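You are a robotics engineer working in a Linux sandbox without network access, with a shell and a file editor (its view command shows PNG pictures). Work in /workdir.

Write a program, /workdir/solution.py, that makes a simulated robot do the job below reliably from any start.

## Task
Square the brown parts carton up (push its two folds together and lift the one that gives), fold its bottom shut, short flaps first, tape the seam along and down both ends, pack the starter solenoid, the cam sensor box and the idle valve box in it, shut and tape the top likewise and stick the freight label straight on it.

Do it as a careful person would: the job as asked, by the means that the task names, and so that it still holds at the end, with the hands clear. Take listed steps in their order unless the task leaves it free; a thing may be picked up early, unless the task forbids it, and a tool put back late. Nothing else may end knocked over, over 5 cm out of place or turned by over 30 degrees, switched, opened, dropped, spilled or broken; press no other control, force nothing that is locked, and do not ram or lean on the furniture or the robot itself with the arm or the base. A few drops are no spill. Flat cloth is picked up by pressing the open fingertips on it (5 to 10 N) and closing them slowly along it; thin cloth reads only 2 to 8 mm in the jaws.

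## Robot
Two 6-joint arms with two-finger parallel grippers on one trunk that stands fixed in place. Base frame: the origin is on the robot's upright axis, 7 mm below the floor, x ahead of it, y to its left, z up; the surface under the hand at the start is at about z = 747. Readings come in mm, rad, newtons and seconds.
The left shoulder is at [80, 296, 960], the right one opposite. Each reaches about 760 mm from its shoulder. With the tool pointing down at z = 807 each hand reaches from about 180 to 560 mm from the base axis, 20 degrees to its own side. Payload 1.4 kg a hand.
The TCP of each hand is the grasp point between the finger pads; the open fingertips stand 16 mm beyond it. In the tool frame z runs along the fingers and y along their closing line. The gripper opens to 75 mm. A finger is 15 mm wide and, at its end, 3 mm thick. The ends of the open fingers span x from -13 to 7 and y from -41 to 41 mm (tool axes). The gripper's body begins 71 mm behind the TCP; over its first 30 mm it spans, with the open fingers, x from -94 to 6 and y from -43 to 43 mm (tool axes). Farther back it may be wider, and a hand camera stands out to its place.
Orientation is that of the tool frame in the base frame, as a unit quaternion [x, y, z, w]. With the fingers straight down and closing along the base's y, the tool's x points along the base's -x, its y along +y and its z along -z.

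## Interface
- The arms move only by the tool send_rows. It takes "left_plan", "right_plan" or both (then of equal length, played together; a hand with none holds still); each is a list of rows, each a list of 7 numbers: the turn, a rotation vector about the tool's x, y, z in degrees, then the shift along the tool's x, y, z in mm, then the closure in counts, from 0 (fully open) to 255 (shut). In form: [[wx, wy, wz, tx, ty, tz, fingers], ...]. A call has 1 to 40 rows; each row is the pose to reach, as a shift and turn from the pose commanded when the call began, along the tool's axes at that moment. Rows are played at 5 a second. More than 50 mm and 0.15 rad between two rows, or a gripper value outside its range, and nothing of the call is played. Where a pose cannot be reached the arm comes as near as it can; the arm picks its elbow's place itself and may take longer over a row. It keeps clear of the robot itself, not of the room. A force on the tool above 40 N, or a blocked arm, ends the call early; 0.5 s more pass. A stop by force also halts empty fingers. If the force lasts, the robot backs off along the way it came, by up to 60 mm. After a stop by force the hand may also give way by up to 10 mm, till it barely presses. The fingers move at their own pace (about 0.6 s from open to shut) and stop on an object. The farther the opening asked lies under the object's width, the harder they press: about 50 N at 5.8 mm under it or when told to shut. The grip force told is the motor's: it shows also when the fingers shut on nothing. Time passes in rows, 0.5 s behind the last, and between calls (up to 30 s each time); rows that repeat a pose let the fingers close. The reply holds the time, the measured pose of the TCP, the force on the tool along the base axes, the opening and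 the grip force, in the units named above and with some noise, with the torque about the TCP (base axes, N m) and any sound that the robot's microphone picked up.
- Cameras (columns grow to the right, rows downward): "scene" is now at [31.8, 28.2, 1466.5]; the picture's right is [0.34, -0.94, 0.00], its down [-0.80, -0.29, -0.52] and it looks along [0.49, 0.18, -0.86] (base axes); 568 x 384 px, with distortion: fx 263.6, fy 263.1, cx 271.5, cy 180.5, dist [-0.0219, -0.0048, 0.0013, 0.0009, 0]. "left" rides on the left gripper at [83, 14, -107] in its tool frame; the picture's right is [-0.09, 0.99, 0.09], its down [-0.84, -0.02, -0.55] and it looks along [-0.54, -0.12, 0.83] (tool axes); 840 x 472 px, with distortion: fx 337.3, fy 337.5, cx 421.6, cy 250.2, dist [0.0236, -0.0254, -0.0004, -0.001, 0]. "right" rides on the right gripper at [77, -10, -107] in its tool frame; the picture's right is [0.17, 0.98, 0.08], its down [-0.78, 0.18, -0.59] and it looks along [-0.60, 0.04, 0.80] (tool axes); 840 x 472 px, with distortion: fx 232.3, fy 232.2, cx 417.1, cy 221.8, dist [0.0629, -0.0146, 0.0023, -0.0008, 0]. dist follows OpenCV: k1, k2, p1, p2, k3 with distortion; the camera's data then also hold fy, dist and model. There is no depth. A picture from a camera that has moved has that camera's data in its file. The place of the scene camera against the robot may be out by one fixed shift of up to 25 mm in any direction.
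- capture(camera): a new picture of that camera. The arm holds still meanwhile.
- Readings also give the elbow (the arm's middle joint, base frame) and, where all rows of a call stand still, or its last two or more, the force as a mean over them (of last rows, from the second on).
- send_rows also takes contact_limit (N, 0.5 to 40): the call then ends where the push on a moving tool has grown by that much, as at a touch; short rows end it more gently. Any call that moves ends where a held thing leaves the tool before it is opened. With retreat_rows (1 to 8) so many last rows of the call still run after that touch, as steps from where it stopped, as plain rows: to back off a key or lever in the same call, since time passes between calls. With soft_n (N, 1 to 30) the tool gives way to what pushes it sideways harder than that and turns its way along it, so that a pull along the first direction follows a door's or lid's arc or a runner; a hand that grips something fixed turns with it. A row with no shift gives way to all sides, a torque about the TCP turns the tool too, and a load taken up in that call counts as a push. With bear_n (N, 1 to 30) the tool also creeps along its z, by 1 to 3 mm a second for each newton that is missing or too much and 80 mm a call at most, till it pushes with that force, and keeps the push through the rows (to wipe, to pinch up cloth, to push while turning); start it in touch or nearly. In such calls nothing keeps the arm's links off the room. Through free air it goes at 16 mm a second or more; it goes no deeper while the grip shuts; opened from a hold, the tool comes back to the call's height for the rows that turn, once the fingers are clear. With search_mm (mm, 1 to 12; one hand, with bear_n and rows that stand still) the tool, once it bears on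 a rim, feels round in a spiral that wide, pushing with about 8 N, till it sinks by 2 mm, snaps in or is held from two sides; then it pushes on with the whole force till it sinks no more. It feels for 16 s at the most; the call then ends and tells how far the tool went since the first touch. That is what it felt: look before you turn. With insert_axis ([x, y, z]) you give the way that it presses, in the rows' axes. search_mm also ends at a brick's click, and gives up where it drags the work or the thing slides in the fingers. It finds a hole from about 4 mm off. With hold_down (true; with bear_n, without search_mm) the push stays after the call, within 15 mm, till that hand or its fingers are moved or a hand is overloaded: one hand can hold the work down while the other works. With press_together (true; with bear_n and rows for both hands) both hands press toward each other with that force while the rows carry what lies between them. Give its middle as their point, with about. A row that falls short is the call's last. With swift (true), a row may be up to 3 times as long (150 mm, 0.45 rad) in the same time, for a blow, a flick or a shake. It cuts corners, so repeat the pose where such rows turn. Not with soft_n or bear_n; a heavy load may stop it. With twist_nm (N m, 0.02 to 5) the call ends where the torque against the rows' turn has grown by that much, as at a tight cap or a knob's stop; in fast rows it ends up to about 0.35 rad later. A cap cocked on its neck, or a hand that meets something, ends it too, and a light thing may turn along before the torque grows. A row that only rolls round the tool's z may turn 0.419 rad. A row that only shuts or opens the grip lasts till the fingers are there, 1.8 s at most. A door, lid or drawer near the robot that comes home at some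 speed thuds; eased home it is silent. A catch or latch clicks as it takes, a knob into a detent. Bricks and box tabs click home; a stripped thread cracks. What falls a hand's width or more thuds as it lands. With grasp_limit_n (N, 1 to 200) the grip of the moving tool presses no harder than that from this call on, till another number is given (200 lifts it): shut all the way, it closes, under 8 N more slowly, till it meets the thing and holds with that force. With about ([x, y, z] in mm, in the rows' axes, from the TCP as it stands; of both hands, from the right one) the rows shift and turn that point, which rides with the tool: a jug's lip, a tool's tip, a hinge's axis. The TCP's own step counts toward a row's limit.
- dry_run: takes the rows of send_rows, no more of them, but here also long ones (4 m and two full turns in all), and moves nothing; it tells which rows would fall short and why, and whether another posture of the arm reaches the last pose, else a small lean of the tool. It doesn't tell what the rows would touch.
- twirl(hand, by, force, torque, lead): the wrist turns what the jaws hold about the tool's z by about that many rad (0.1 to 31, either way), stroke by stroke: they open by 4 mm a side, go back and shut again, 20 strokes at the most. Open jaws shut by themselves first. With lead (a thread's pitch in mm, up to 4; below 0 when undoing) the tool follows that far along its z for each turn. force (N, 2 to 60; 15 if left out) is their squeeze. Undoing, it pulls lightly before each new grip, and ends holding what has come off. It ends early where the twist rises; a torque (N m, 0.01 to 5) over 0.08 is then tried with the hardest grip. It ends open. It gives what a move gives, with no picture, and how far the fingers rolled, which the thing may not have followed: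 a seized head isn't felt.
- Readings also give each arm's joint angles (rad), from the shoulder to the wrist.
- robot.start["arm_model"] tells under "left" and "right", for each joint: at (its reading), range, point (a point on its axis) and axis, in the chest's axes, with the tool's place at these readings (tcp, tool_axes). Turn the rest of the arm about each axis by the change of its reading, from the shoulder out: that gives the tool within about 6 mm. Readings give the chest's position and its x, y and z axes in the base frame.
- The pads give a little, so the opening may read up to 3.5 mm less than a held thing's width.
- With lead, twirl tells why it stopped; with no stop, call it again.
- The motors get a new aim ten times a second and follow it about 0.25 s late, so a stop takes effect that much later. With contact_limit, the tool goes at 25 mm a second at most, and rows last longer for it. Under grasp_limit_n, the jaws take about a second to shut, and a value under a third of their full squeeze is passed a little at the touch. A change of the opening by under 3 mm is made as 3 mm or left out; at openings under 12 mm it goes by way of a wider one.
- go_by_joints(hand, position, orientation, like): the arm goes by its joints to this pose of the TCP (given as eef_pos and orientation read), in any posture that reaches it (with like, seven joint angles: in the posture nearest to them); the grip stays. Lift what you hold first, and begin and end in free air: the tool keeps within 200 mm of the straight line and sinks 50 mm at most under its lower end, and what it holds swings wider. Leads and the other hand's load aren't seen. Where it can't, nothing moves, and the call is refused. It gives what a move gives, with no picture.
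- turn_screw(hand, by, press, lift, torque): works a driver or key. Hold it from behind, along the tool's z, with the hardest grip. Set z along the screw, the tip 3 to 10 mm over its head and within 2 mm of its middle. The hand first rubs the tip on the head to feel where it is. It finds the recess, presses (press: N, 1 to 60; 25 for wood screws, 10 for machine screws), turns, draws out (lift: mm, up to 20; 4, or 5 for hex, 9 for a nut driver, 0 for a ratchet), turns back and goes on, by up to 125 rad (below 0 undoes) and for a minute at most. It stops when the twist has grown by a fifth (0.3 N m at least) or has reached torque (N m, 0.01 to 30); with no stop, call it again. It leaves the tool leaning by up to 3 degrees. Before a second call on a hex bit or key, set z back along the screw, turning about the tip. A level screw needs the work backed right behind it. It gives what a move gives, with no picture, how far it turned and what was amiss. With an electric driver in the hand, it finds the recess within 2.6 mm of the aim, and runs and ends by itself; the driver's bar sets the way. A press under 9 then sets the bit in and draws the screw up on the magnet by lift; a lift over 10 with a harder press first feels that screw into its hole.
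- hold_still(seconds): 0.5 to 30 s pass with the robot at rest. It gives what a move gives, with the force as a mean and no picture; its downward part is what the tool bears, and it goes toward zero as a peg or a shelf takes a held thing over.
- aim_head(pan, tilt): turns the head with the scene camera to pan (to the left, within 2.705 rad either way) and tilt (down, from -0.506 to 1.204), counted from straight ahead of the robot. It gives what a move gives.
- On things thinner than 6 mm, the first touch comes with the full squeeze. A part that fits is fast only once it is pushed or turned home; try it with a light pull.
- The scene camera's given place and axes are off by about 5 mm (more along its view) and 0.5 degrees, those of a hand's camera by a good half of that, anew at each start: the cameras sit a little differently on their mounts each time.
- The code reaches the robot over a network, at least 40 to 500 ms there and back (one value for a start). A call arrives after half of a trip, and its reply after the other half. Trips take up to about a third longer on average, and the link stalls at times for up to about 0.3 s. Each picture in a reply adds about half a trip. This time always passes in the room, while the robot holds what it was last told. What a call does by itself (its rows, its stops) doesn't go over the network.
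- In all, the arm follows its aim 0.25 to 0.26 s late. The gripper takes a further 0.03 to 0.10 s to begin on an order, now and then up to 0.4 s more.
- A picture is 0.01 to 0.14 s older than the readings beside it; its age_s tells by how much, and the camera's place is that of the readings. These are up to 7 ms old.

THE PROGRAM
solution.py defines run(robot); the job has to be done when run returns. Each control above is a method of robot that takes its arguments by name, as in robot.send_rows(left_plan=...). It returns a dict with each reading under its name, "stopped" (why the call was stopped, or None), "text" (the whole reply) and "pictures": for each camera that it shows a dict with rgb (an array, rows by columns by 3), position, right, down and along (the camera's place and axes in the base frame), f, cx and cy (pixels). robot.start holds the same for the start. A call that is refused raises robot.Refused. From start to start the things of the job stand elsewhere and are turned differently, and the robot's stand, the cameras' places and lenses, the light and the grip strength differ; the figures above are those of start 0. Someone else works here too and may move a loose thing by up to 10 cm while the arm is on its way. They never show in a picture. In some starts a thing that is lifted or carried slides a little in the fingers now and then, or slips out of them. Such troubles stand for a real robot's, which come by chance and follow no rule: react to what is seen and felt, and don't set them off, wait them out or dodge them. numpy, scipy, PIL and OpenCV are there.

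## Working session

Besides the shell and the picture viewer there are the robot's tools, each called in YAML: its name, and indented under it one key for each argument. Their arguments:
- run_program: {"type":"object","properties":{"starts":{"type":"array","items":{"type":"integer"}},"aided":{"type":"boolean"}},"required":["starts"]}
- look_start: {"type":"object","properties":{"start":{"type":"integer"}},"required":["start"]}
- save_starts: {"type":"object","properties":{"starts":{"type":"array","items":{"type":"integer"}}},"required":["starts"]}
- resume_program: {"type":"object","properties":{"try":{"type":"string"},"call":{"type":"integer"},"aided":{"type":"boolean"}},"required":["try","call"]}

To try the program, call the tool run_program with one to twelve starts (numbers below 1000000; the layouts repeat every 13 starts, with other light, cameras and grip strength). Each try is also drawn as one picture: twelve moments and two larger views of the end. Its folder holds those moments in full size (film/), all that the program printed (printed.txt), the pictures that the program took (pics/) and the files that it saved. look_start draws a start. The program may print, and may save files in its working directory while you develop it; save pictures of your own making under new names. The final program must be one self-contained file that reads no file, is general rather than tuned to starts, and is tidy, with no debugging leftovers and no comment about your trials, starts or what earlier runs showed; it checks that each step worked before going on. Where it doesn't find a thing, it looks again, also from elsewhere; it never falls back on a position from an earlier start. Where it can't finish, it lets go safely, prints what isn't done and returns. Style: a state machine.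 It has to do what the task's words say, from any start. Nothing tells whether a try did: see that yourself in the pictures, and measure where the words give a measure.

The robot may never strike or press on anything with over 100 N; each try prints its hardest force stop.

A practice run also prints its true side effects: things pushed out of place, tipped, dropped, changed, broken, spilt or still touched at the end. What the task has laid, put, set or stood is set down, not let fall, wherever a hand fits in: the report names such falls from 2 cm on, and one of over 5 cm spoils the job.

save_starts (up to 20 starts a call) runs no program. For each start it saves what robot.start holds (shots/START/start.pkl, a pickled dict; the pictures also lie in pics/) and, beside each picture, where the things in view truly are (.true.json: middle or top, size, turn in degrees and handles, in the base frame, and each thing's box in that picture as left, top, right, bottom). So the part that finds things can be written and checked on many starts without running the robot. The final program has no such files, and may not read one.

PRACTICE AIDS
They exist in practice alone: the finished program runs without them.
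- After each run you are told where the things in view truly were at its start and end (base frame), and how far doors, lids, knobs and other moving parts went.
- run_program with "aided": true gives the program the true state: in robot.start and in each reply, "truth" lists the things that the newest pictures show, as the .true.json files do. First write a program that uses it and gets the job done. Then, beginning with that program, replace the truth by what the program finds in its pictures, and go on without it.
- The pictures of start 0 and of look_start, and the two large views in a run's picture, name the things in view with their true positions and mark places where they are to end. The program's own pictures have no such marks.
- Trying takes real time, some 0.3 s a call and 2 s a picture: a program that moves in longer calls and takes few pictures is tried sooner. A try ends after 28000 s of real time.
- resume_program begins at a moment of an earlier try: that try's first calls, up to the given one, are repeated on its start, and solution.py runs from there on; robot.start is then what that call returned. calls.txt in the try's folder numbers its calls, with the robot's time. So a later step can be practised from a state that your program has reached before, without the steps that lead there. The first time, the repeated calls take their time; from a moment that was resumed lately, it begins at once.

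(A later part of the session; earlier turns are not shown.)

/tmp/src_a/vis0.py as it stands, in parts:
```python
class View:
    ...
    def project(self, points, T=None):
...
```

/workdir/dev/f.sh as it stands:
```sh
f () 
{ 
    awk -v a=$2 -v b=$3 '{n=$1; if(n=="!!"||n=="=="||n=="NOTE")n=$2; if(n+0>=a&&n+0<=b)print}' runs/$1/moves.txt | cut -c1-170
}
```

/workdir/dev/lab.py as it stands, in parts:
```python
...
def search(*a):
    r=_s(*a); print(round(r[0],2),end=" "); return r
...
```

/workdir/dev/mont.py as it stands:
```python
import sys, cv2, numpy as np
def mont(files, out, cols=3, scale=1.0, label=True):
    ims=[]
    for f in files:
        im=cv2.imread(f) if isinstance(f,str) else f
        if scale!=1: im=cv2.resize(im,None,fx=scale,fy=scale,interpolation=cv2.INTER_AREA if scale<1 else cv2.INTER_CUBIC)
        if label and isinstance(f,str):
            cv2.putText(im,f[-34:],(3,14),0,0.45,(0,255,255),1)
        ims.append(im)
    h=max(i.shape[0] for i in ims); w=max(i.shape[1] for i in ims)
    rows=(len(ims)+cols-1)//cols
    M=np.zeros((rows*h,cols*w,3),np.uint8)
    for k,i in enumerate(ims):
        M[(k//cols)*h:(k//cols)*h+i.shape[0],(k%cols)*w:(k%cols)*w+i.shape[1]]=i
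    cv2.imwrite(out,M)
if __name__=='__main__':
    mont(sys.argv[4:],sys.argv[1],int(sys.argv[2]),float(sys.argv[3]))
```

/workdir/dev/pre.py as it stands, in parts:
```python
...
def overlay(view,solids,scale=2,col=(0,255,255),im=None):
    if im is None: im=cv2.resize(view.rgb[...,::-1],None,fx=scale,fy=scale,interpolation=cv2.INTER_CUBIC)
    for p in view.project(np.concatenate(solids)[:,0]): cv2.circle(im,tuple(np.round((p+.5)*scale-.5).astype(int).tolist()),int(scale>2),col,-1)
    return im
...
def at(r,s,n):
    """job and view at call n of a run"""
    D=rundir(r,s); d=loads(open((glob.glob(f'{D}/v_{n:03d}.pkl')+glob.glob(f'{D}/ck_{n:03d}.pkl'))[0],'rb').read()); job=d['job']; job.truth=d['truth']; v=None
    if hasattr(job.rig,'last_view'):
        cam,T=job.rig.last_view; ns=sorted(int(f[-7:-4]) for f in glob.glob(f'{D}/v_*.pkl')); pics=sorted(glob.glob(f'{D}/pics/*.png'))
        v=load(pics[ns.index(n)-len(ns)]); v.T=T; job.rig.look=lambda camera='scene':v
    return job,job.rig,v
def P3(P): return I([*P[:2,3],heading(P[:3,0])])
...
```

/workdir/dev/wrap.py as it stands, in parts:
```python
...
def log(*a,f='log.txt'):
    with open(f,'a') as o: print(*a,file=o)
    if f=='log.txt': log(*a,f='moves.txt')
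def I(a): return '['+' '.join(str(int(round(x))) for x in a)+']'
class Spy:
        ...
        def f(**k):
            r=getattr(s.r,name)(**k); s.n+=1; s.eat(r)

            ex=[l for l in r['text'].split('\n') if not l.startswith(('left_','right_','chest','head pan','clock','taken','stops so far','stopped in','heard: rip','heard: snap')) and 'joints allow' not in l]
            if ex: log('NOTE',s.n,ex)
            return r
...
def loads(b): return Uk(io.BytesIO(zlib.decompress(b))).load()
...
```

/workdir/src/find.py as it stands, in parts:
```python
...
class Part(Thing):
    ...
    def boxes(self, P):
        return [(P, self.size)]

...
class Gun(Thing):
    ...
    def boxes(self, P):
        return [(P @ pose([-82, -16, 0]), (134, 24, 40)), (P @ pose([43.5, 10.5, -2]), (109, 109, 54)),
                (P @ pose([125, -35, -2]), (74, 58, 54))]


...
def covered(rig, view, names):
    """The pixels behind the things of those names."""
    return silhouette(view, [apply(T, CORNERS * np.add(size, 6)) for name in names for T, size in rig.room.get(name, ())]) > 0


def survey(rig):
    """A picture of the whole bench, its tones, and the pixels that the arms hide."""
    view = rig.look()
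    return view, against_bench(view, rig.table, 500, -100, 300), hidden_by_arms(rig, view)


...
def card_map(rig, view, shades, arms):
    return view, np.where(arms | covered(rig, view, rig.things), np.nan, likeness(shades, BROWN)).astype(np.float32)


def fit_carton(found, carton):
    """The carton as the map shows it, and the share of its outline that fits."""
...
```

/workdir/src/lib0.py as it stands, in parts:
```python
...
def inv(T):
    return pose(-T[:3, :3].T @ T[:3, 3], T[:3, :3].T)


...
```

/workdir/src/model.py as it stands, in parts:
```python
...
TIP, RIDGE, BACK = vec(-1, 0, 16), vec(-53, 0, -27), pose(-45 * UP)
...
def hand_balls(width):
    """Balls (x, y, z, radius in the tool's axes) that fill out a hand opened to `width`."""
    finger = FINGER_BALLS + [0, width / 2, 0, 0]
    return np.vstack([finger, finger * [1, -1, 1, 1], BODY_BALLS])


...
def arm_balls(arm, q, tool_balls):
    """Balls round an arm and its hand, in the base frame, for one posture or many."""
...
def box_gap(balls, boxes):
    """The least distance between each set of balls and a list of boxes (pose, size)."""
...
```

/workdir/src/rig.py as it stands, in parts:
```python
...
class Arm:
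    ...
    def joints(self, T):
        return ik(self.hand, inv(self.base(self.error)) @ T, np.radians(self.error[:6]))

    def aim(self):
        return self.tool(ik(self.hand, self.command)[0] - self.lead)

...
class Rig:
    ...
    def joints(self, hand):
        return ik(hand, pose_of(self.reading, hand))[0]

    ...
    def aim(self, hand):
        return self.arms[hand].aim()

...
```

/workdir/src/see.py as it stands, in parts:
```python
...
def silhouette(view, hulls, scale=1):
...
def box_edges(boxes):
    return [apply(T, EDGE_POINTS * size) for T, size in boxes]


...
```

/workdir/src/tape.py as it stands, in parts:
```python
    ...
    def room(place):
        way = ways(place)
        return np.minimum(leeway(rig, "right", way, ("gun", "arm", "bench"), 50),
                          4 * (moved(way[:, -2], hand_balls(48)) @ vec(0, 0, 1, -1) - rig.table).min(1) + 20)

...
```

```bash
cd /workdir && . dev/f.sh; grep -n "gun" runs/108_start119/log.txt | head -12 | cut -c1-140; f 108_start119 484 494 | cut -c1-150; echo; f 108_start114 72 84 | cut -c1-150; python3 - <<'E'
exec(open('/workdir/dev/pre.py').read())
ims=[]
def crop(im,x0,x1,y0,y1,s=3): return cv2.resize(im[y0*s:y1*s,x0*s:x1*s],(480,400))
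job,rig,v=at(108,116,185); ims.append(crop(overlay(v,box_edges(job.carton.boxes()),3),180,372,70,230))
job,rig,v=at(108,114,88); ims.append(crop(overlay(v,box_edges(job.carton.boxes()),3),180,372,70,230))
ns=sorted(int(f[-7:-4]) for f in glob.glob('runs/108_start114/v_*.pkl')); n=max(k for k in ns if k<80)
job,rig,v=at(108,114,n); ims.append(crop(overlay(v,box_edges(job.carton.boxes()),3),180,372,70,230))
for n in (46,501,511):
    job,rig,v=at(108,119,n); ims.append(crop(cv2.resize(v.rgb[...,::-1],None,fx=3,fy=3),290,530,110,310))
cv2.imwrite('/tmp/a.png',np.vstack([np.hstack(ims[:3]),np.hstack(ims[3:])]))
E
```

```text
4:46  locate gun False 1.0 1.0 T[241 -475 776 2 0]
12:47  locate gun False 1.0 0.0 T[241 -475 776 2 0]
14:49  locate gun [227 -477 2] 1.0 0.94 T[241 -475 776 2 0]
15:51  locate gun [226 -477 2] 1.0 0.94 T[241 -475 776 2 0]
16:52  place gun_stand [340 -570 56] 16
17:52 move_gun [340 -570 56]
18:54  confirm gun [226 -477 2] [229 -477 2] 1.0 0.81 T[241 -475 776 2 0]
55:198  confirm gun [340 -570 56] [343 -574 55] 1.0 0.71 T[351 -569 776 55 0]
111:407  confirm gun [343 -574 55] [348 -578 56] 1.0 0.69 T[357 -573 776 56 0]
121:== 475 put_gun_back 0 1352 s cpu 149
122:475 move_gun [232 -484 39]
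123:477  confirm gun [348 -578 56] [353 -583 57] 1.0 0.7 T[361 -578 776 56 0]
  484 travel<draw_out r[310 -507 840] d[1 -1 1] r[0 0 0] F[-1 1 -1] o0.0
  485 draw_out<draw_gun_out r[301 -568 787] d[-8 -23 -12] r[-5 3 -2] F[0 1 1] o0.0
  486 draw_out<draw_gun_out r[301 -566 824] d[0 2 -2] r[1 0 0] F[1 0 -1] o0.0
  487 travel<park r[168 -575 999] d[2 0 -3] r[0 0 0] F[0 -1 0] o0.0
487 seek_all_over
488  locate gun [336 -584 43] 1.0 0.84 T[350 -579 776 42 0]
488 move_gun [232 -484 39]
  489 travel<lift_gun r[313 -627 838] d[-1 -1 0] r[0 0 0] F[-1 1 0] o54.5
490  confirm gun [336 -584 43] [341 -583 43] 1.0 0.72 T[350 -579 776 42 0]
  491 descend<lift_gun r[317 -627 780] d[-1 -2 1] r[0 0 0] F[0 -1 1] o54.5
  492 lift_gun<move_gun r[318 -626 778] d[0 -1 0] r[0 0 0] F[-1 -1 1] o21.8
  493 move_gun<put_gun_back r[280 -582 828] d[9 2 21] r[0 -5 3] F[1 1 1] o21.8
  494 lay_gun<move_gun r[283 -583 826] d[11 1 34] r[-1 -7 4] F[-1 0 6] o21.8

  72 square_up<square l[481 142 780] d[-2 3 -7] r[1 1 0] F[-4 1 0] o0.0
  73 travel<park l[324 415 1001] d[1 -2 -3] r[0 0 0] F[1 0 1] o0.0
  74 square_up<square r[429 1 854] d[4 8 6] r[2 -1 0] F[-1 -2 3] o0.0
  75 square_up<square r[366 -185 887] d[-1 2 -1] r[0 0 0] F[1 1 0] o0.0
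  76 travel<park r[149 -594 1006] d[0 0 1] r[0 0 0] F[-1 1 -1] o0.0
77  seen 0 [447 18 -110] d [12 31 -2] 89 [0 0 0 0] [28 25 21 23 97 99] | W=88  |[463 26 745] y-110 t0
== 77 stand 0 171 s cpu 19
77 carry [440 -110 90] [440 -110 105]
  78 travel<reach_for_carton r[283 -39 898] d[3 6 14] r[2 -2 0] F[-2 -2 6] o40.0
  80 pinch<carry r[308 -46 862] d[6 7 16] r[2 -3 0] F[-3 -3 5] o40.0
  81 pinch<carry r[306 -47 856] d[5 5 10] r[1 -3 0] F[0 0 2] o2.5
  82 carry<stand r[301 -55 888] d[-1 -3 -3] r[0 0 0] F[0 0 -1] o2.5
  83 travel<carry r[422 6 1028] d[-3 0 -7] r[0 1 1] F[-1 0 -1] o2.5
  84 carry<stand r[432 10 1013] d[8 5 23] r[2 -3 0] F[1 0 6] o2.5
```

View /tmp/a.png

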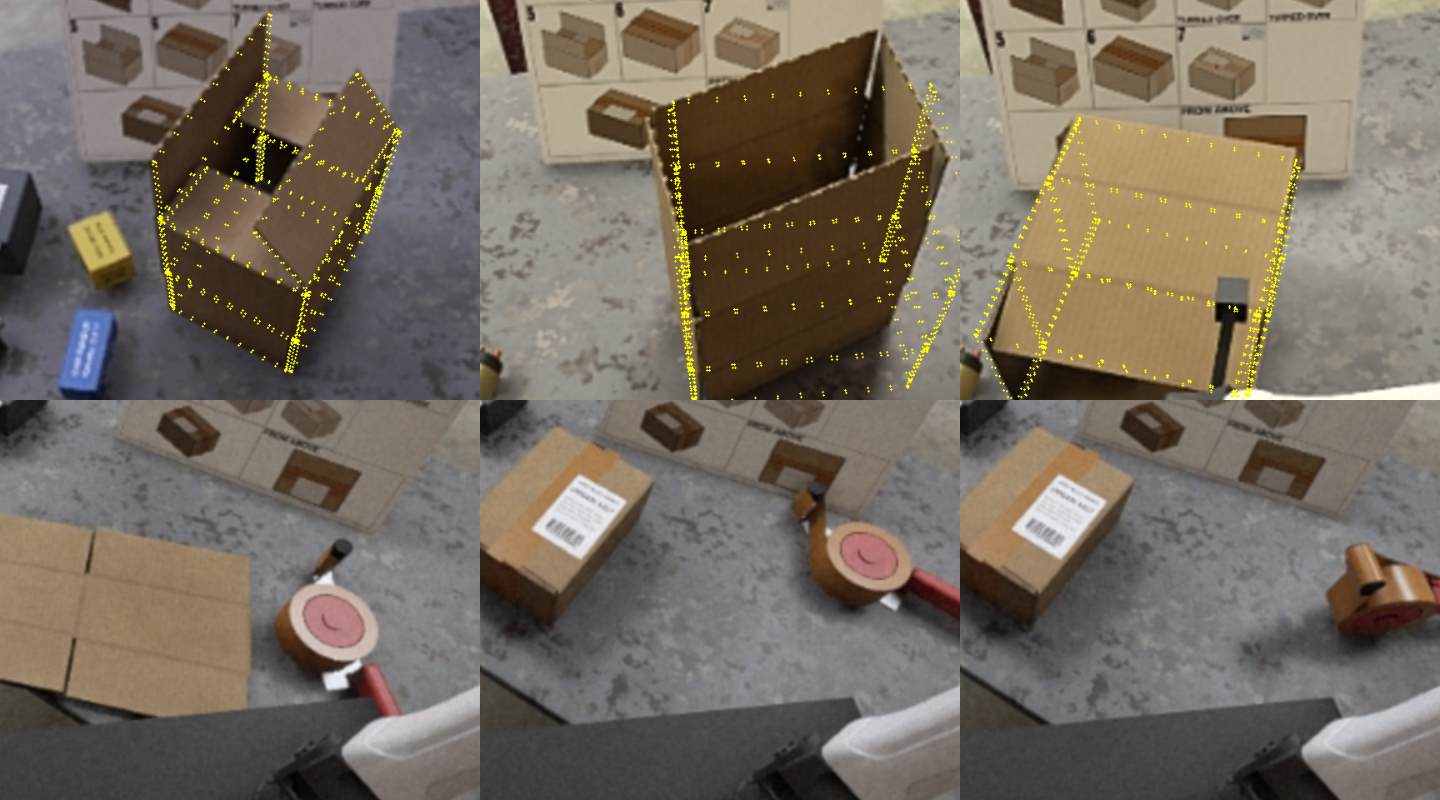

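```bash
cd /workdir && sed -n 1,175p src/tape.py; grep -n "JOINT_LO\s*[,=]" src/lib0.py; . dev/f.sh; f 108_start119 476 484 | cut -c1-150; f 108_start119 53 60 | cut -c1-150
```

```text
END, OVER = LENGTH / 2 + 2 + ROLLER_RADIUS, ROLLER_RADIUS
WALL_PUSH, SEAM_PUSH, EDGE_HOLD, TIP_HOLD = 5.0, 8.5, 17.0, 11.0
HANDLE_BERTH = vec(-141, -16, 0, 45)
# Places that a stroke passes: the roller along and over the seam, and the handle's lean.
FIRST_HALF = ((-165, -48, 12), (-END, -48, 12), (-END, 30, 20), (-108, OVER, 35), (-45, OVER, 35))
SECOND_HALF = ((85, OVER, 45), (END, 26, 54), (END, -10, 54), (END, -60, 54), (160, -50, 50), (175, 60, 45))


def gun_grasp(along, tilt, face, roll=0):
    """The tool's pose in the axes of a gun that has rolled so far; with face 1 the hand's camera is on the roller's side."""
    return pose([along, -16, 0], rot(X, -roll) @ rot(Y, -tilt) @ frame(-UP, -face * Y))


TAPING_GRASP = gun_grasp(-28, 8, 1)


def gun_grasps(rig, gun, places):
    """The grasps by the handle, and the room that each leaves to take the gun from the bench at all these places."""
    alongs, steepest = ((-54, -64), -60) if gun.rest[1] else ((-32, -45, -58, -71), -30)
    choices = list(itertools.product(alongs, range(steepest, 46, 15), (-1, 1)))
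    G = np.array([gun_grasp(*choice, gun.rest[1]) for choice in choices])
    ways = np.stack([pose(lift * UP) @ P @ G for P in places for lift in (0, 60)], 1)
    own = box_gap(moved(G, hand_balls(45)), gun.boxes(np.eye(4))[1:])
    spare = np.minimum(leeway(rig, "right", ways, ("gun", "arm", "bench"), 50), np.minimum(2.5 * own, 22))
    order = np.argsort(-spare - [0.05 * along - 0.05 * abs(tilt) for along, tilt, _ in choices], kind="stable")
    return G[order], spare[order]


def gun_grasp_for(rig, gun, places):
    """The best of those grasps, and its room."""
    return next(zip(*gun_grasps(rig, gun, places)))


def taping_grasp_room(rig, P):
    ways = np.array([[P @ TAPING_GRASP, pose(70 * UP) @ P @ TAPING_GRASP]])
    return leeway(rig, "right", ways, ("gun", "arm", "bench"), 55)[0]


def gun_stand(rig, gun):
    """A pose near the gun's own in which it lies ready to be gripped for taping."""
    def at(x, y, yaw):
        return pose([x, y, gun.P[2, 3]], rot(UP, yaw))

    def rooms(place):
        yield taping_grasp_room(rig, at(*place))
        yield on_bench(rig, *place[:2]) - 30
        yield min(footing(rig, gun.boxes(blend(gun.P, at(*place), s)), ("gun",)) for s in (0.4, 0.7, 1))
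        yield gun_grasp_for(rig, gun, [gun.P, blend(gun.P, at(*place), 0.5), at(*place)])[1]

    places = places_round(vec(430, -570, 32), range(-120, 91, 30), range(-30, 121, 30), range(-16, 33, 8))
    return at(*roomiest(places, rooms, 14)[0])


def lift_gun(rig, gun, G):
    travel(rig, "right", pose(60 * UP) @ gun.P @ G, closure(55), rest=3)
    gun.confirm(rig, "right")
    descend(rig, "right", gun.P @ G)
    rig.grip(right=SHUT)
    if abs(rig.opening("right") - np.abs(G[:3, 1]) @ (0, 22, 28)) > 6:
        gun.lost = True
        raise Failed("the fingers missed the tape gun's handle")
    gun.hold(rig, "right", G)


def grasp_seen(rig, gun, G):
    """How the gun really sits in the hand, by the hub of its roll in the hand's camera."""
    view = rig.look("right")
    held = rig.tool("right") @ inv(G)
    shades = against_bench(view, rig.table, *held[:2, 3], 300)
    likely = np.where(hidden_by_arms(rig, view, False), np.nan, gun.paint(shades)).astype(np.float32)

    def slid(x):
        return pose(G[:3, 3] + x[:3], rot(Y, x[3])) @ pose(-G[:3, 3])

    x, share = fit_outline([(view, likely)], lambda x: gun.shape(held @ slid(x), 1.0)[:1], np.zeros(4), (8, 2, 2, 2.5),
                           (30, 16, 8, 4, 2.5))
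    return inv(slid(x)) @ G if share > 0.5 else G


def lay_gun(rig, gun, P, G):
    rig.move(speed=80, rest=2, right=P @ G)
    rig.arms["right"].take()
    gun.lay(rig, P)
    rig.grip(right=closure(55))
    rig.move(right=pose(60 * UP) @ P @ G)


def draw_gun_out(rig, gun):
    """Draws the gun within reach. On edge it would only roll, so then it is drawn over to one side."""
    if gun.rest[1] % 180:
        return draw_out(rig, gun, lambda P: np.inf, np.outer((-70, 70), gun.P[:3, 2]))
    return draw_out(rig, gun, lambda P: gun_grasp_for(rig, gun, [P])[1])


def move_gun(rig, gun, goal):
    """Moves the gun on the bench as far toward the goal as one grip allows, or else draws it within reach."""
    for share in (1, 0.6, 0.35):
        G, room = gun_grasp_for(rig, gun, [blend(gun.P, goal, s * share) for s in (0, 0.5, 1)])
        if room > 4:
            break
    else:
        if draw_gun_out(rig, gun):
            return
        raise Failed("the tape gun is out of reach")
    goal = blend(gun.P, goal, share)
    lift_gun(rig, gun, G)
    rig.move(right=[pose(15 * UP) @ P @ G for P in (gun.P, goal)])
    lay_gun(rig, gun, goal, G)


def roll_gun(rig, gun):
    """Takes a gun that has fallen on a wrong side and tips it a quarter turn toward its plate. False if it cannot."""
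    (edge, angle), (G, spare) = gun.rest, gun_grasps(rig, gun, [gun.P])
    G, sense = G[spare > 4], -np.sign(angle)
    lies = [gun.rolled(edge, angle + sense * by) for by in (0, 25, 50, 68 if angle % 180 else 78, 90)]

    def at(x, y, yaw):
        return pose([x, y, rig.table], rot(UP, yaw)) @ lies

    def ways(place):
        tools = [P @ G for P in at(*place)[:-1]]
        return np.stack([pose(40 * UP) @ tools[0], *tools, pose(10 * UP) @ tools[-1] @ BACK], 1)

    def room(place):
        way = ways(place)
        return np.minimum(leeway(rig, "right", way, ("gun", "arm", "bench"), 50),
                          4 * (moved(way[:, -2], hand_balls(48)) @ vec(0, 0, 1, -1) - rig.table).min(1) + 20)

    def rooms(place):
        yield min(on_bench(rig, *apply(P, gun.middle)[:2]) for P in at(*place)) - 110
        yield min(footing(rig, gun.boxes(P), ("gun",)) for P in at(*place)[::4]) - 20
        yield room(place).max()

    if not len(G):
        return False
    place, best = roomiest(places_round(vec(520, -480, 0), range(-120, 161, 40), range(-80, 121, 40), range(-180, 180, 20)), rooms, 12)
    if best <= 0:
        return False
    k = np.argmax(np.minimum(room(place), 12))
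    above, *way, away = ways(place)[k]
    lift_gun(rig, gun, G[k])
    rig.move(right=pose(40 * UP) @ gun.P @ G[k])
    travel(rig, "right", above)
    gun.P = at(*place)[0]
    gun.hold(rig, "right", G[k])
    rig.move(speed=110, rest=2, right=way)
    rig.arms["right"].take()
    gun.lay(rig, at(*place)[-1])
    rig.grip(right=closure(48))
    rig.move(speed=80, right=away)
    park(rig, "right")
    find(rig, gun)
    return True


def right_gun(rig, gun):
    """Finds the gun if it has got lost, and lays it on its plate again if it has fallen otherwise."""
    if gun.lost or gun.rest[1]:
        find(rig, gun)
    for _ in range(5):
        if gun.rest[1] and not (roll_gun(rig, gun) or draw_gun_out(rig, gun)):
            break
    if gun.rest[1]:
        raise Failed("the tape gun lies on a wrong side")


def ready_gun(rig, gun):
    """Sees to it that the gun lies out of the carton's way, ready to be gripped for taping."""
    right_gun(rig, gun)
    for _ in range(5):
        if taping_grasp_room(rig, gun.P) < 6 or gun.P[1, 3] > -430:
            move_gun(rig, gun, gun_stand(rig, gun))
    park(rig)


14:JOINT_LO = np.array([-2.58309, -1.53589, 0.03491, -1.53589, 0.03491, -2.05949])
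121:    return q, np.minimum(np.minimum(q - JOINT_LO, JOINT_HI - q).min(-1), (UPPER + FORE - 4 - d) / 100)
  476 travel<lift_gun r[343 -614 839] d[-1 -1 0] r[0 0 0] F[-2 1 0] o55.2
477  confirm gun [348 -578 56] [353 -583 57] 1.0 0.7 T[361 -578 776 56 0]
  478 descend<lift_gun r[349 -620 781] d[0 -2 2] r[0 0 0] F[-1 0 1] o55.2
  479 lift_gun<move_gun r[349 -620 781] d[0 -1 3] r[0 0 0] F[0 -2 1] o21.8
  480 move_gun<put_gun_back r[305 -571 836] d[11 2 26] r[1 -6 3] F[-1 0 3] o21.8
  481 lay_gun<move_gun r[308 -573 833] d[13 0 37] r[0 -8 3] F[-2 0 7] o21.8
  482 lay_gun<move_gun r[302 -581 816] d[7 -8 21] r[-2 -4 1] F[0 0 0] o54.7
  483 lay_gun<move_gun r[295 -573 853] d[1 0 -3] r[0 0 0] F[1 0 -2] o54.7
483 move_gun [232 -484 39]
483 draw_out
483  place draw_out [0 -40 0] 22
  484 travel<draw_out r[310 -507 840] d[1 -1 1] r[0 0 0] F[-1 1 -1] o0.0
  53 travel<lift_gun r[195 -493 838] d[0 1 0] r[0 0 0] F[0 0 0] o55.0
54  confirm gun [226 -477 2] [229 -477 2] 1.0 0.81 T[241 -475 776 2 0]
  55 descend<lift_gun r[197 -494 779] d[0 0 1] r[0 0 0] F[0 0 0] o55.0
  56 lift_gun<move_gun r[197 -493 779] d[0 1 0] r[0 0 0] F[-1 1 1] o21.8
  57 move_gun<make_room r[337 -608 795] d[1 -2 2] r[-1 -1 -1] F[-1 1 -3] o21.8
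  58 lay_gun<move_gun r[337 -608 783] d[2 -3 4] r[-1 -1 -1] F[0 0 -1] o21.8
  59 lay_gun<move_gun r[341 -602 790] d[6 4 12] r[1 -2 -1] F[0 -1 0] o54.7
  60 lay_gun<move_gun r[335 -605 835] d[0 0 -4] r[0 0 0] F[0 0 0] o54.7
```

```bash
cd /workdir && sed -n 4,6p runs/108_start119/log.txt; python3 - <<'E'
exec(open('/workdir/dev/pre.py').read())
job,rig,v=at(108,114,79)
a=rig.arms['right']; T=rig.aim('right'); print(np.round(T,2)); print('mount',a.mount[:3,3], 'err',a.error)
B=arm_balls(a,a.joints(T)[0],hand_balls(40))
for name in rig.room:
    g=np.array([box_gap(b[None],rig.room[name]) for b in B]); k=np.argsort(g)[:4]
    if g.min()<40: print(name,[(int(i-10),round(float(g[i]))) for i in k], hand_balls(40)[k[0]-10])
B=arm_balls(a,rig.joints('right'),hand_balls(40)); print('actual',{n:round(float(box_gap(B,b))) for n,b in rig.room.items()})
im=overlay(v,box_edges(job.carton.boxes()),3)
for b in B: cv2.circle(im,tuple(np.round((v.project(b[:3])+.5)*3).astype(int).tolist()),int(3*b[3]*263/np.linalg.norm(b[:3]-v.T[:3,3])),(0,0,255),1)
ims=[im[330:830,540:1090]]
job,rig,v=at(108,116,185)
sight=survey(rig); found=card_map(rig,*sight)
print([round(fit_carton(found,job.carton)[1],2)])
m=cv2.cvtColor((np.nan_to_num(found[1],nan=.5)*255).astype(np.uint8),cv2.COLOR_GRAY2BGR)
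ims.append(cv2.resize(m,None,fx=3,fy=3)[200:700,540:1090])
inside=covered(rig,v,['carton']); print(np.percentile(sight[1][inside],(10,30,50,70,90),axis=0).round(2).tolist(), v.rgb[inside].mean(0))
cv2.imwrite('/tmp/a.png',np.hstack(ims))
E
```

```text
46  locate gun False 1.0 1.0 T[241 -475 776 2 0]
46  fallen True (20.8, -180) [232 -484 39] T[241 -475 776 2 0]
46  locate feeder [733 -59 -48] 1.0 0.86 T[737 -60 822 -138 0]
[[  0.8  -0.3   0.5 280.2]
 [ -0.3  -0.9  -0.2 -45.1]
 [  0.5  -0.   -0.9 884.6]
 [  0.    0.    0.    1. ]]
mount [  79.6   -7.7 -106.8] err [ 0.9  0.2 -0.2  1.6  2.8 -1.2 -8.1 -4.6 -0.6 -0.  -0.3  0.  -0.7 -1.9 -0.5 -0.5  0.1  0.1]
robot [(36, 4), (13, 10), (35, 15), (34, 27)] [-78.  35. -76.  17.]
carton [(18, 11), (21, 15), (14, 16), (0, 16)] [  0. -24. -14.   7.]
actual {'bench': 136, 'robot': 11, 'rack': 369, 'leaflet': 390, 'carton': 5, 'feeder': 376, 'idle valve box': 317, 'cam sensor box': 198, 'starter solenoid': 260, 'gun': 453}
[np.float64(0.76)]
[[0.13, 0.18, -0.89], [0.18, 0.29, -0.69], [0.2, 0.32, -0.37], [0.25, 0.39, -0.13], [0.3, 0.44, 0.1]] [80.2 63.3 50. ]
```

View /tmp/a.png

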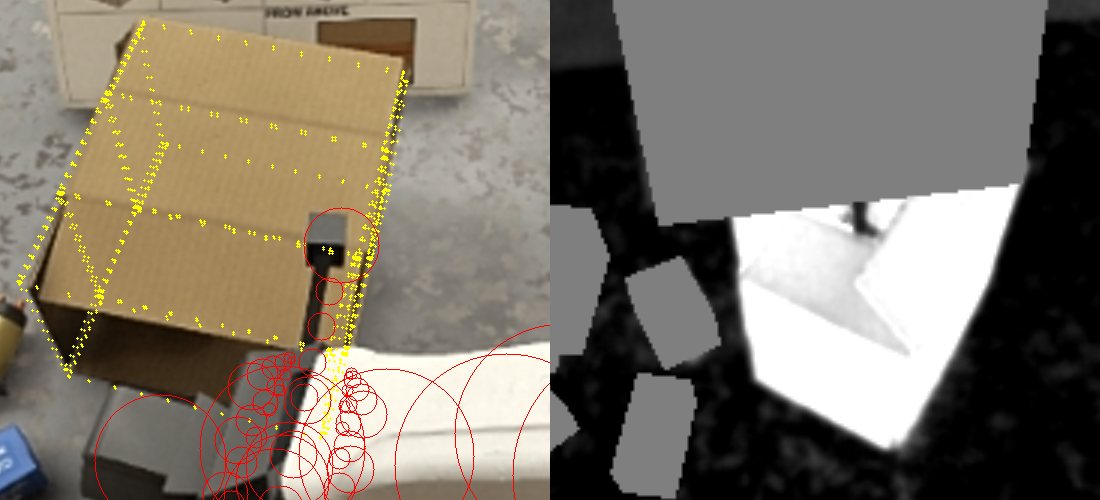

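```bash
cd /workdir && python3 - <<'E'
exec(open('/workdir/dev/pre.py').read())
job,rig,v=at(108,114,79)
print({k:x.get('now') for k,x in job.truth.items() if 'now' in x})
a=rig.arms['right']; T=rig.aim('right'); K=job.carton.K
print('q',a.joints(T)[0].round(2).tolist(),'dq deg',np.degrees(rig.joints('right')-a.joints(T)[0]))
for TT in (T,T@inv(BACK)):
  B=arm_balls(a,a.joints(TT)[0],hand_balls(40))
  print(*[f"{I(b)} c{box_gap(b[None],rig.room['carton']):.0f} r{box_gap(b[None],rig.room['robot']):.0f}" for b in B[:10]],sep=' | ')
print(np.round(inv(K)@T@inv(BACK),2))
job,rig,v=at(108,116,185)
sight=survey(rig); found=card_map(rig,*sight)
c=job.carton
for k in range(3):
    c,s=fit_carton(found,c); print(P3(c.K),c.square,c.bottom,s)
L=rig.things['leaflet']; print(P3(L.P), job.truth.get('leaflet'))
E
grep -h "seen" runs/10[358]_start*/log.txt | awk '{print}' | python3 -c "
import sys,re,numpy as np
s=[]
for l in sys.stdin:
    m=re.findall(r'\[([-\d ]*)\]',l.split('|')[0]); x=list(map(int,m[-1].split()));
    if x: s.append(max(x))
print(np.percentile(s,(0,1,2,5,10,25,50)),len(s))"; ls runs/108_start114/film
```

```text
{'back bottom flap': 13.7, 'front bottom flap': 1.9, 'left bottom flap': 0.4, 'back wall': 93.8, 'left wall': 86.2, 'back top flap': 0.5, 'front top flap': 0.0, 'left top flap': 1.2, 'right top flap': -0.1, 'right wall': 86.2, 'right bottom flap': -0.0}
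q [1.19, 0.31, 2.04, 0.74, 2.04, -1.57] dq deg [ 0.4 -1.4 -0.7 -0.2  1.5  0.1]
[87 -209 1210 60] c333 r84 | [102 -169 1184 65] c285 r47 | [118 -129 1159 58] c250 r32 | [133 -88 1133 50] c220 r35 | [149 -48 1107 42] c194 r57 | [164 -7 1081 42] c167 r72 | [116 -133 1213 57] c299 r34 | [130 -97 1175 44] c265 r40 | [73 -248 1085 48] c292 r131 | [188 52 1008 40] c117 r73
[102 -193 1203 60] c313 r73 | [119 -158 1170 65] c261 r46 | [135 -123 1138 58] c223 r42 | [151 -87 1106 50] c188 r53 | [168 -52 1074 42] c157 r76 | [184 -17 1041 42] c123 r92 | [136 -120 1193 57] c269 r42 | [150 -90 1149 44] c232 r58 | [81 -240 1081 48] c281 r124 | [213 43 972 40] c74 r54
[[  0.    1.   -0.  115.2]
 [  0.5  -0.   -0.9  15.3]
 [ -0.9  -0.   -0.5 113. ]
 [  0.    0.    0.    1. ]]
[477 -105 148] 90.09210374595978 [88.2 47.4 88.2  0. ] 0.7613636363636364
[478 -106 148] 91.34166659208233 [88.2 47.4 88.2  0. ] 0.6881720430107527
[478 -106 148] 90.57123915870949 [88.2 47.4 88.2  0. ] 0.6976744186046512
[660 -92 3] {'name': 'leaflet', 'centre': [757.0, -74.0, 879.0], 'size': [420.0, 193.0, 265.0], 'yaw': -92.0, 'tilt': 0, 'foot_top_z': [746.0, 1011.0]}
[ 0.   13.25 20.   38.   68.   78.   90.  ] 1126
00_0s.png
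01_36s.png
02_65s.png
03_103s.png
04_120s.png
05_167s.png
06_199s.png
07_240s.png
08_276s.png
09_338s.png
10_358s.png
11_384s.png
```

```bash
cd /workdir && cat > /tmp/ov.py <<'E'
exec(open('/workdir/dev/pre.py').read())
import re
def coverage(found, carton):
    view, likely = found
    inside = cv2.dilate(silhouette(view, box_edges(carton.boxes())), np.ones((7, 7))) > 0
    _, patches = cv2.connectedComponents(cv2.erode((likely > 0.6).astype(np.uint8), np.ones((3, 3))))
    return inside[np.isin(patches, patches[inside & (patches > 0)])].mean()
out=[]
for r in (105,108):
  for D in sorted(glob.glob(f'runs/{r:03d}_start*')):
    s=int(D.split('start')[1])
    for m in re.finditer(r'^(\d+)  seen (\S+)',open(D+'/log.txt').read(),re.M):
        n=int(m[1])
        try: job,rig,v=at(r,s,n)
        except Exception as e: continue
        c=loads(open(f'{D}/ck_{n:03d}.pkl','rb').read())['job'].carton
        out.append((round(coverage(card_map(rig,*survey(rig)),c),2),r,s,n,job.state))
out.sort(); print(len(out),np.percentile([o[0] for o in out],(1,5,10,50)).tolist()); print(*out[:14],sep='\n')
E
python3 /tmp/ov.py; for k in pinch travel; do grep -h " $k<" runs/10[358]_start*/moves.txt | python3 -c "
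import sys,re,numpy as np
L=[(np.linalg.norm(list(map(int,re.search(r' d\[([-\d ]*)\]',l)[1].split()))),l.strip()[:90]) for l in sys.stdin if ' d[' in l]
L.sort(reverse=True); print(len(L),np.percentile([x for x,_ in L],(50,90,99)).round(1)); print(*[l for _,l in L[:7]],sep='\n')"; done
```

```text
741 [0.884, 0.96, 0.99, 1.0]
(np.float64(0.37), 105, 109, 214, 'fold_bottom_long')
(np.float64(0.37), 105, 109, 216, 'fold_bottom_long')
(np.float64(0.37), 105, 109, 218, 'fold_bottom_long')
(np.float64(0.87), 108, 116, 185, 'fold_bottom_long')
(np.float64(0.88), 108, 116, 187, 'fold_bottom_long')
(np.float64(0.88), 108, 116, 189, 'fold_bottom_long')
(np.float64(0.88), 108, 116, 191, 'fold_bottom_long')
(np.float64(0.88), 108, 116, 193, 'fold_bottom_long')
(np.float64(0.89), 108, 116, 195, 'fold_bottom_long')
(np.float64(0.92), 105, 100, 371, 'fold_top_short')
(np.float64(0.93), 105, 100, 351, 'fold_top_short')
(np.float64(0.93), 105, 100, 361, 'fold_top_short')
(np.float64(0.93), 105, 100, 377, 'fold_top_short')
(np.float64(0.93), 105, 100, 387, 'fold_top_short')
1026 [2.4 3.7 5.2]
194 pinch<carry l[431 -75 997] d[15 3 14] r[1 -5 1] F[-1 0 5] o2.8
80 pinch<carry r[308 -46 862] d[6 7 16] r[2 -3 0] F[-3 -3 5] o40.0
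81 pinch<carry r[306 -47 856] d[5 5 10] r[1 -3 0] F[0 0 2] o2.5
205 pinch<bend l[387 -107 993] d[8 3 8] r[2 -4 1] F[-1 0 5] o3.1
173 pinch<carry l[504 -26 993] d[0 0 8] r[-1 -1 0] F[-3 2 0] o39.5
174 pinch<carry l[503 -26 992] d[-1 0 7] r[0 0 0] F[-2 2 0] o2.5
193 pinch<carry l[419 -78 990] d[2 0 6] r[-1 -1 0] F[-1 1 1] o39.5
3441 [2.4 4.5 9.1]
197 travel<reach_for_carton r[500 -596 950] d[14 -5 28] r[-1 -5 0] F[-2 0 -1] o0.0
226 travel<tape r[450 -605 869] d[14 -4 21] r[-1 -5 0] F[2 -2 0] o0.0
112 travel<park l[328 435 980] d[0 6 -24] r[-3 -1 0] F[1 0 1] o74.9
78 travel<reach_for_carton r[283 -39 898] d[3 6 14] r[2 -2 0] F[-2 -2 6] o40.0
200 travel<carry l[457 7 1009] d[-2 3 -11] r[1 1 0] F[1 -1 0] o2.7
152 travel<carry l[378 -118 1009] d[-5 3 -10] r[2 2 0] F[0 -1 -1] o2.7
154 travel<carry l[357 -117 1013] d[-6 4 -9] r[1 2 -1] F[-1 1 -2] o2.6
```

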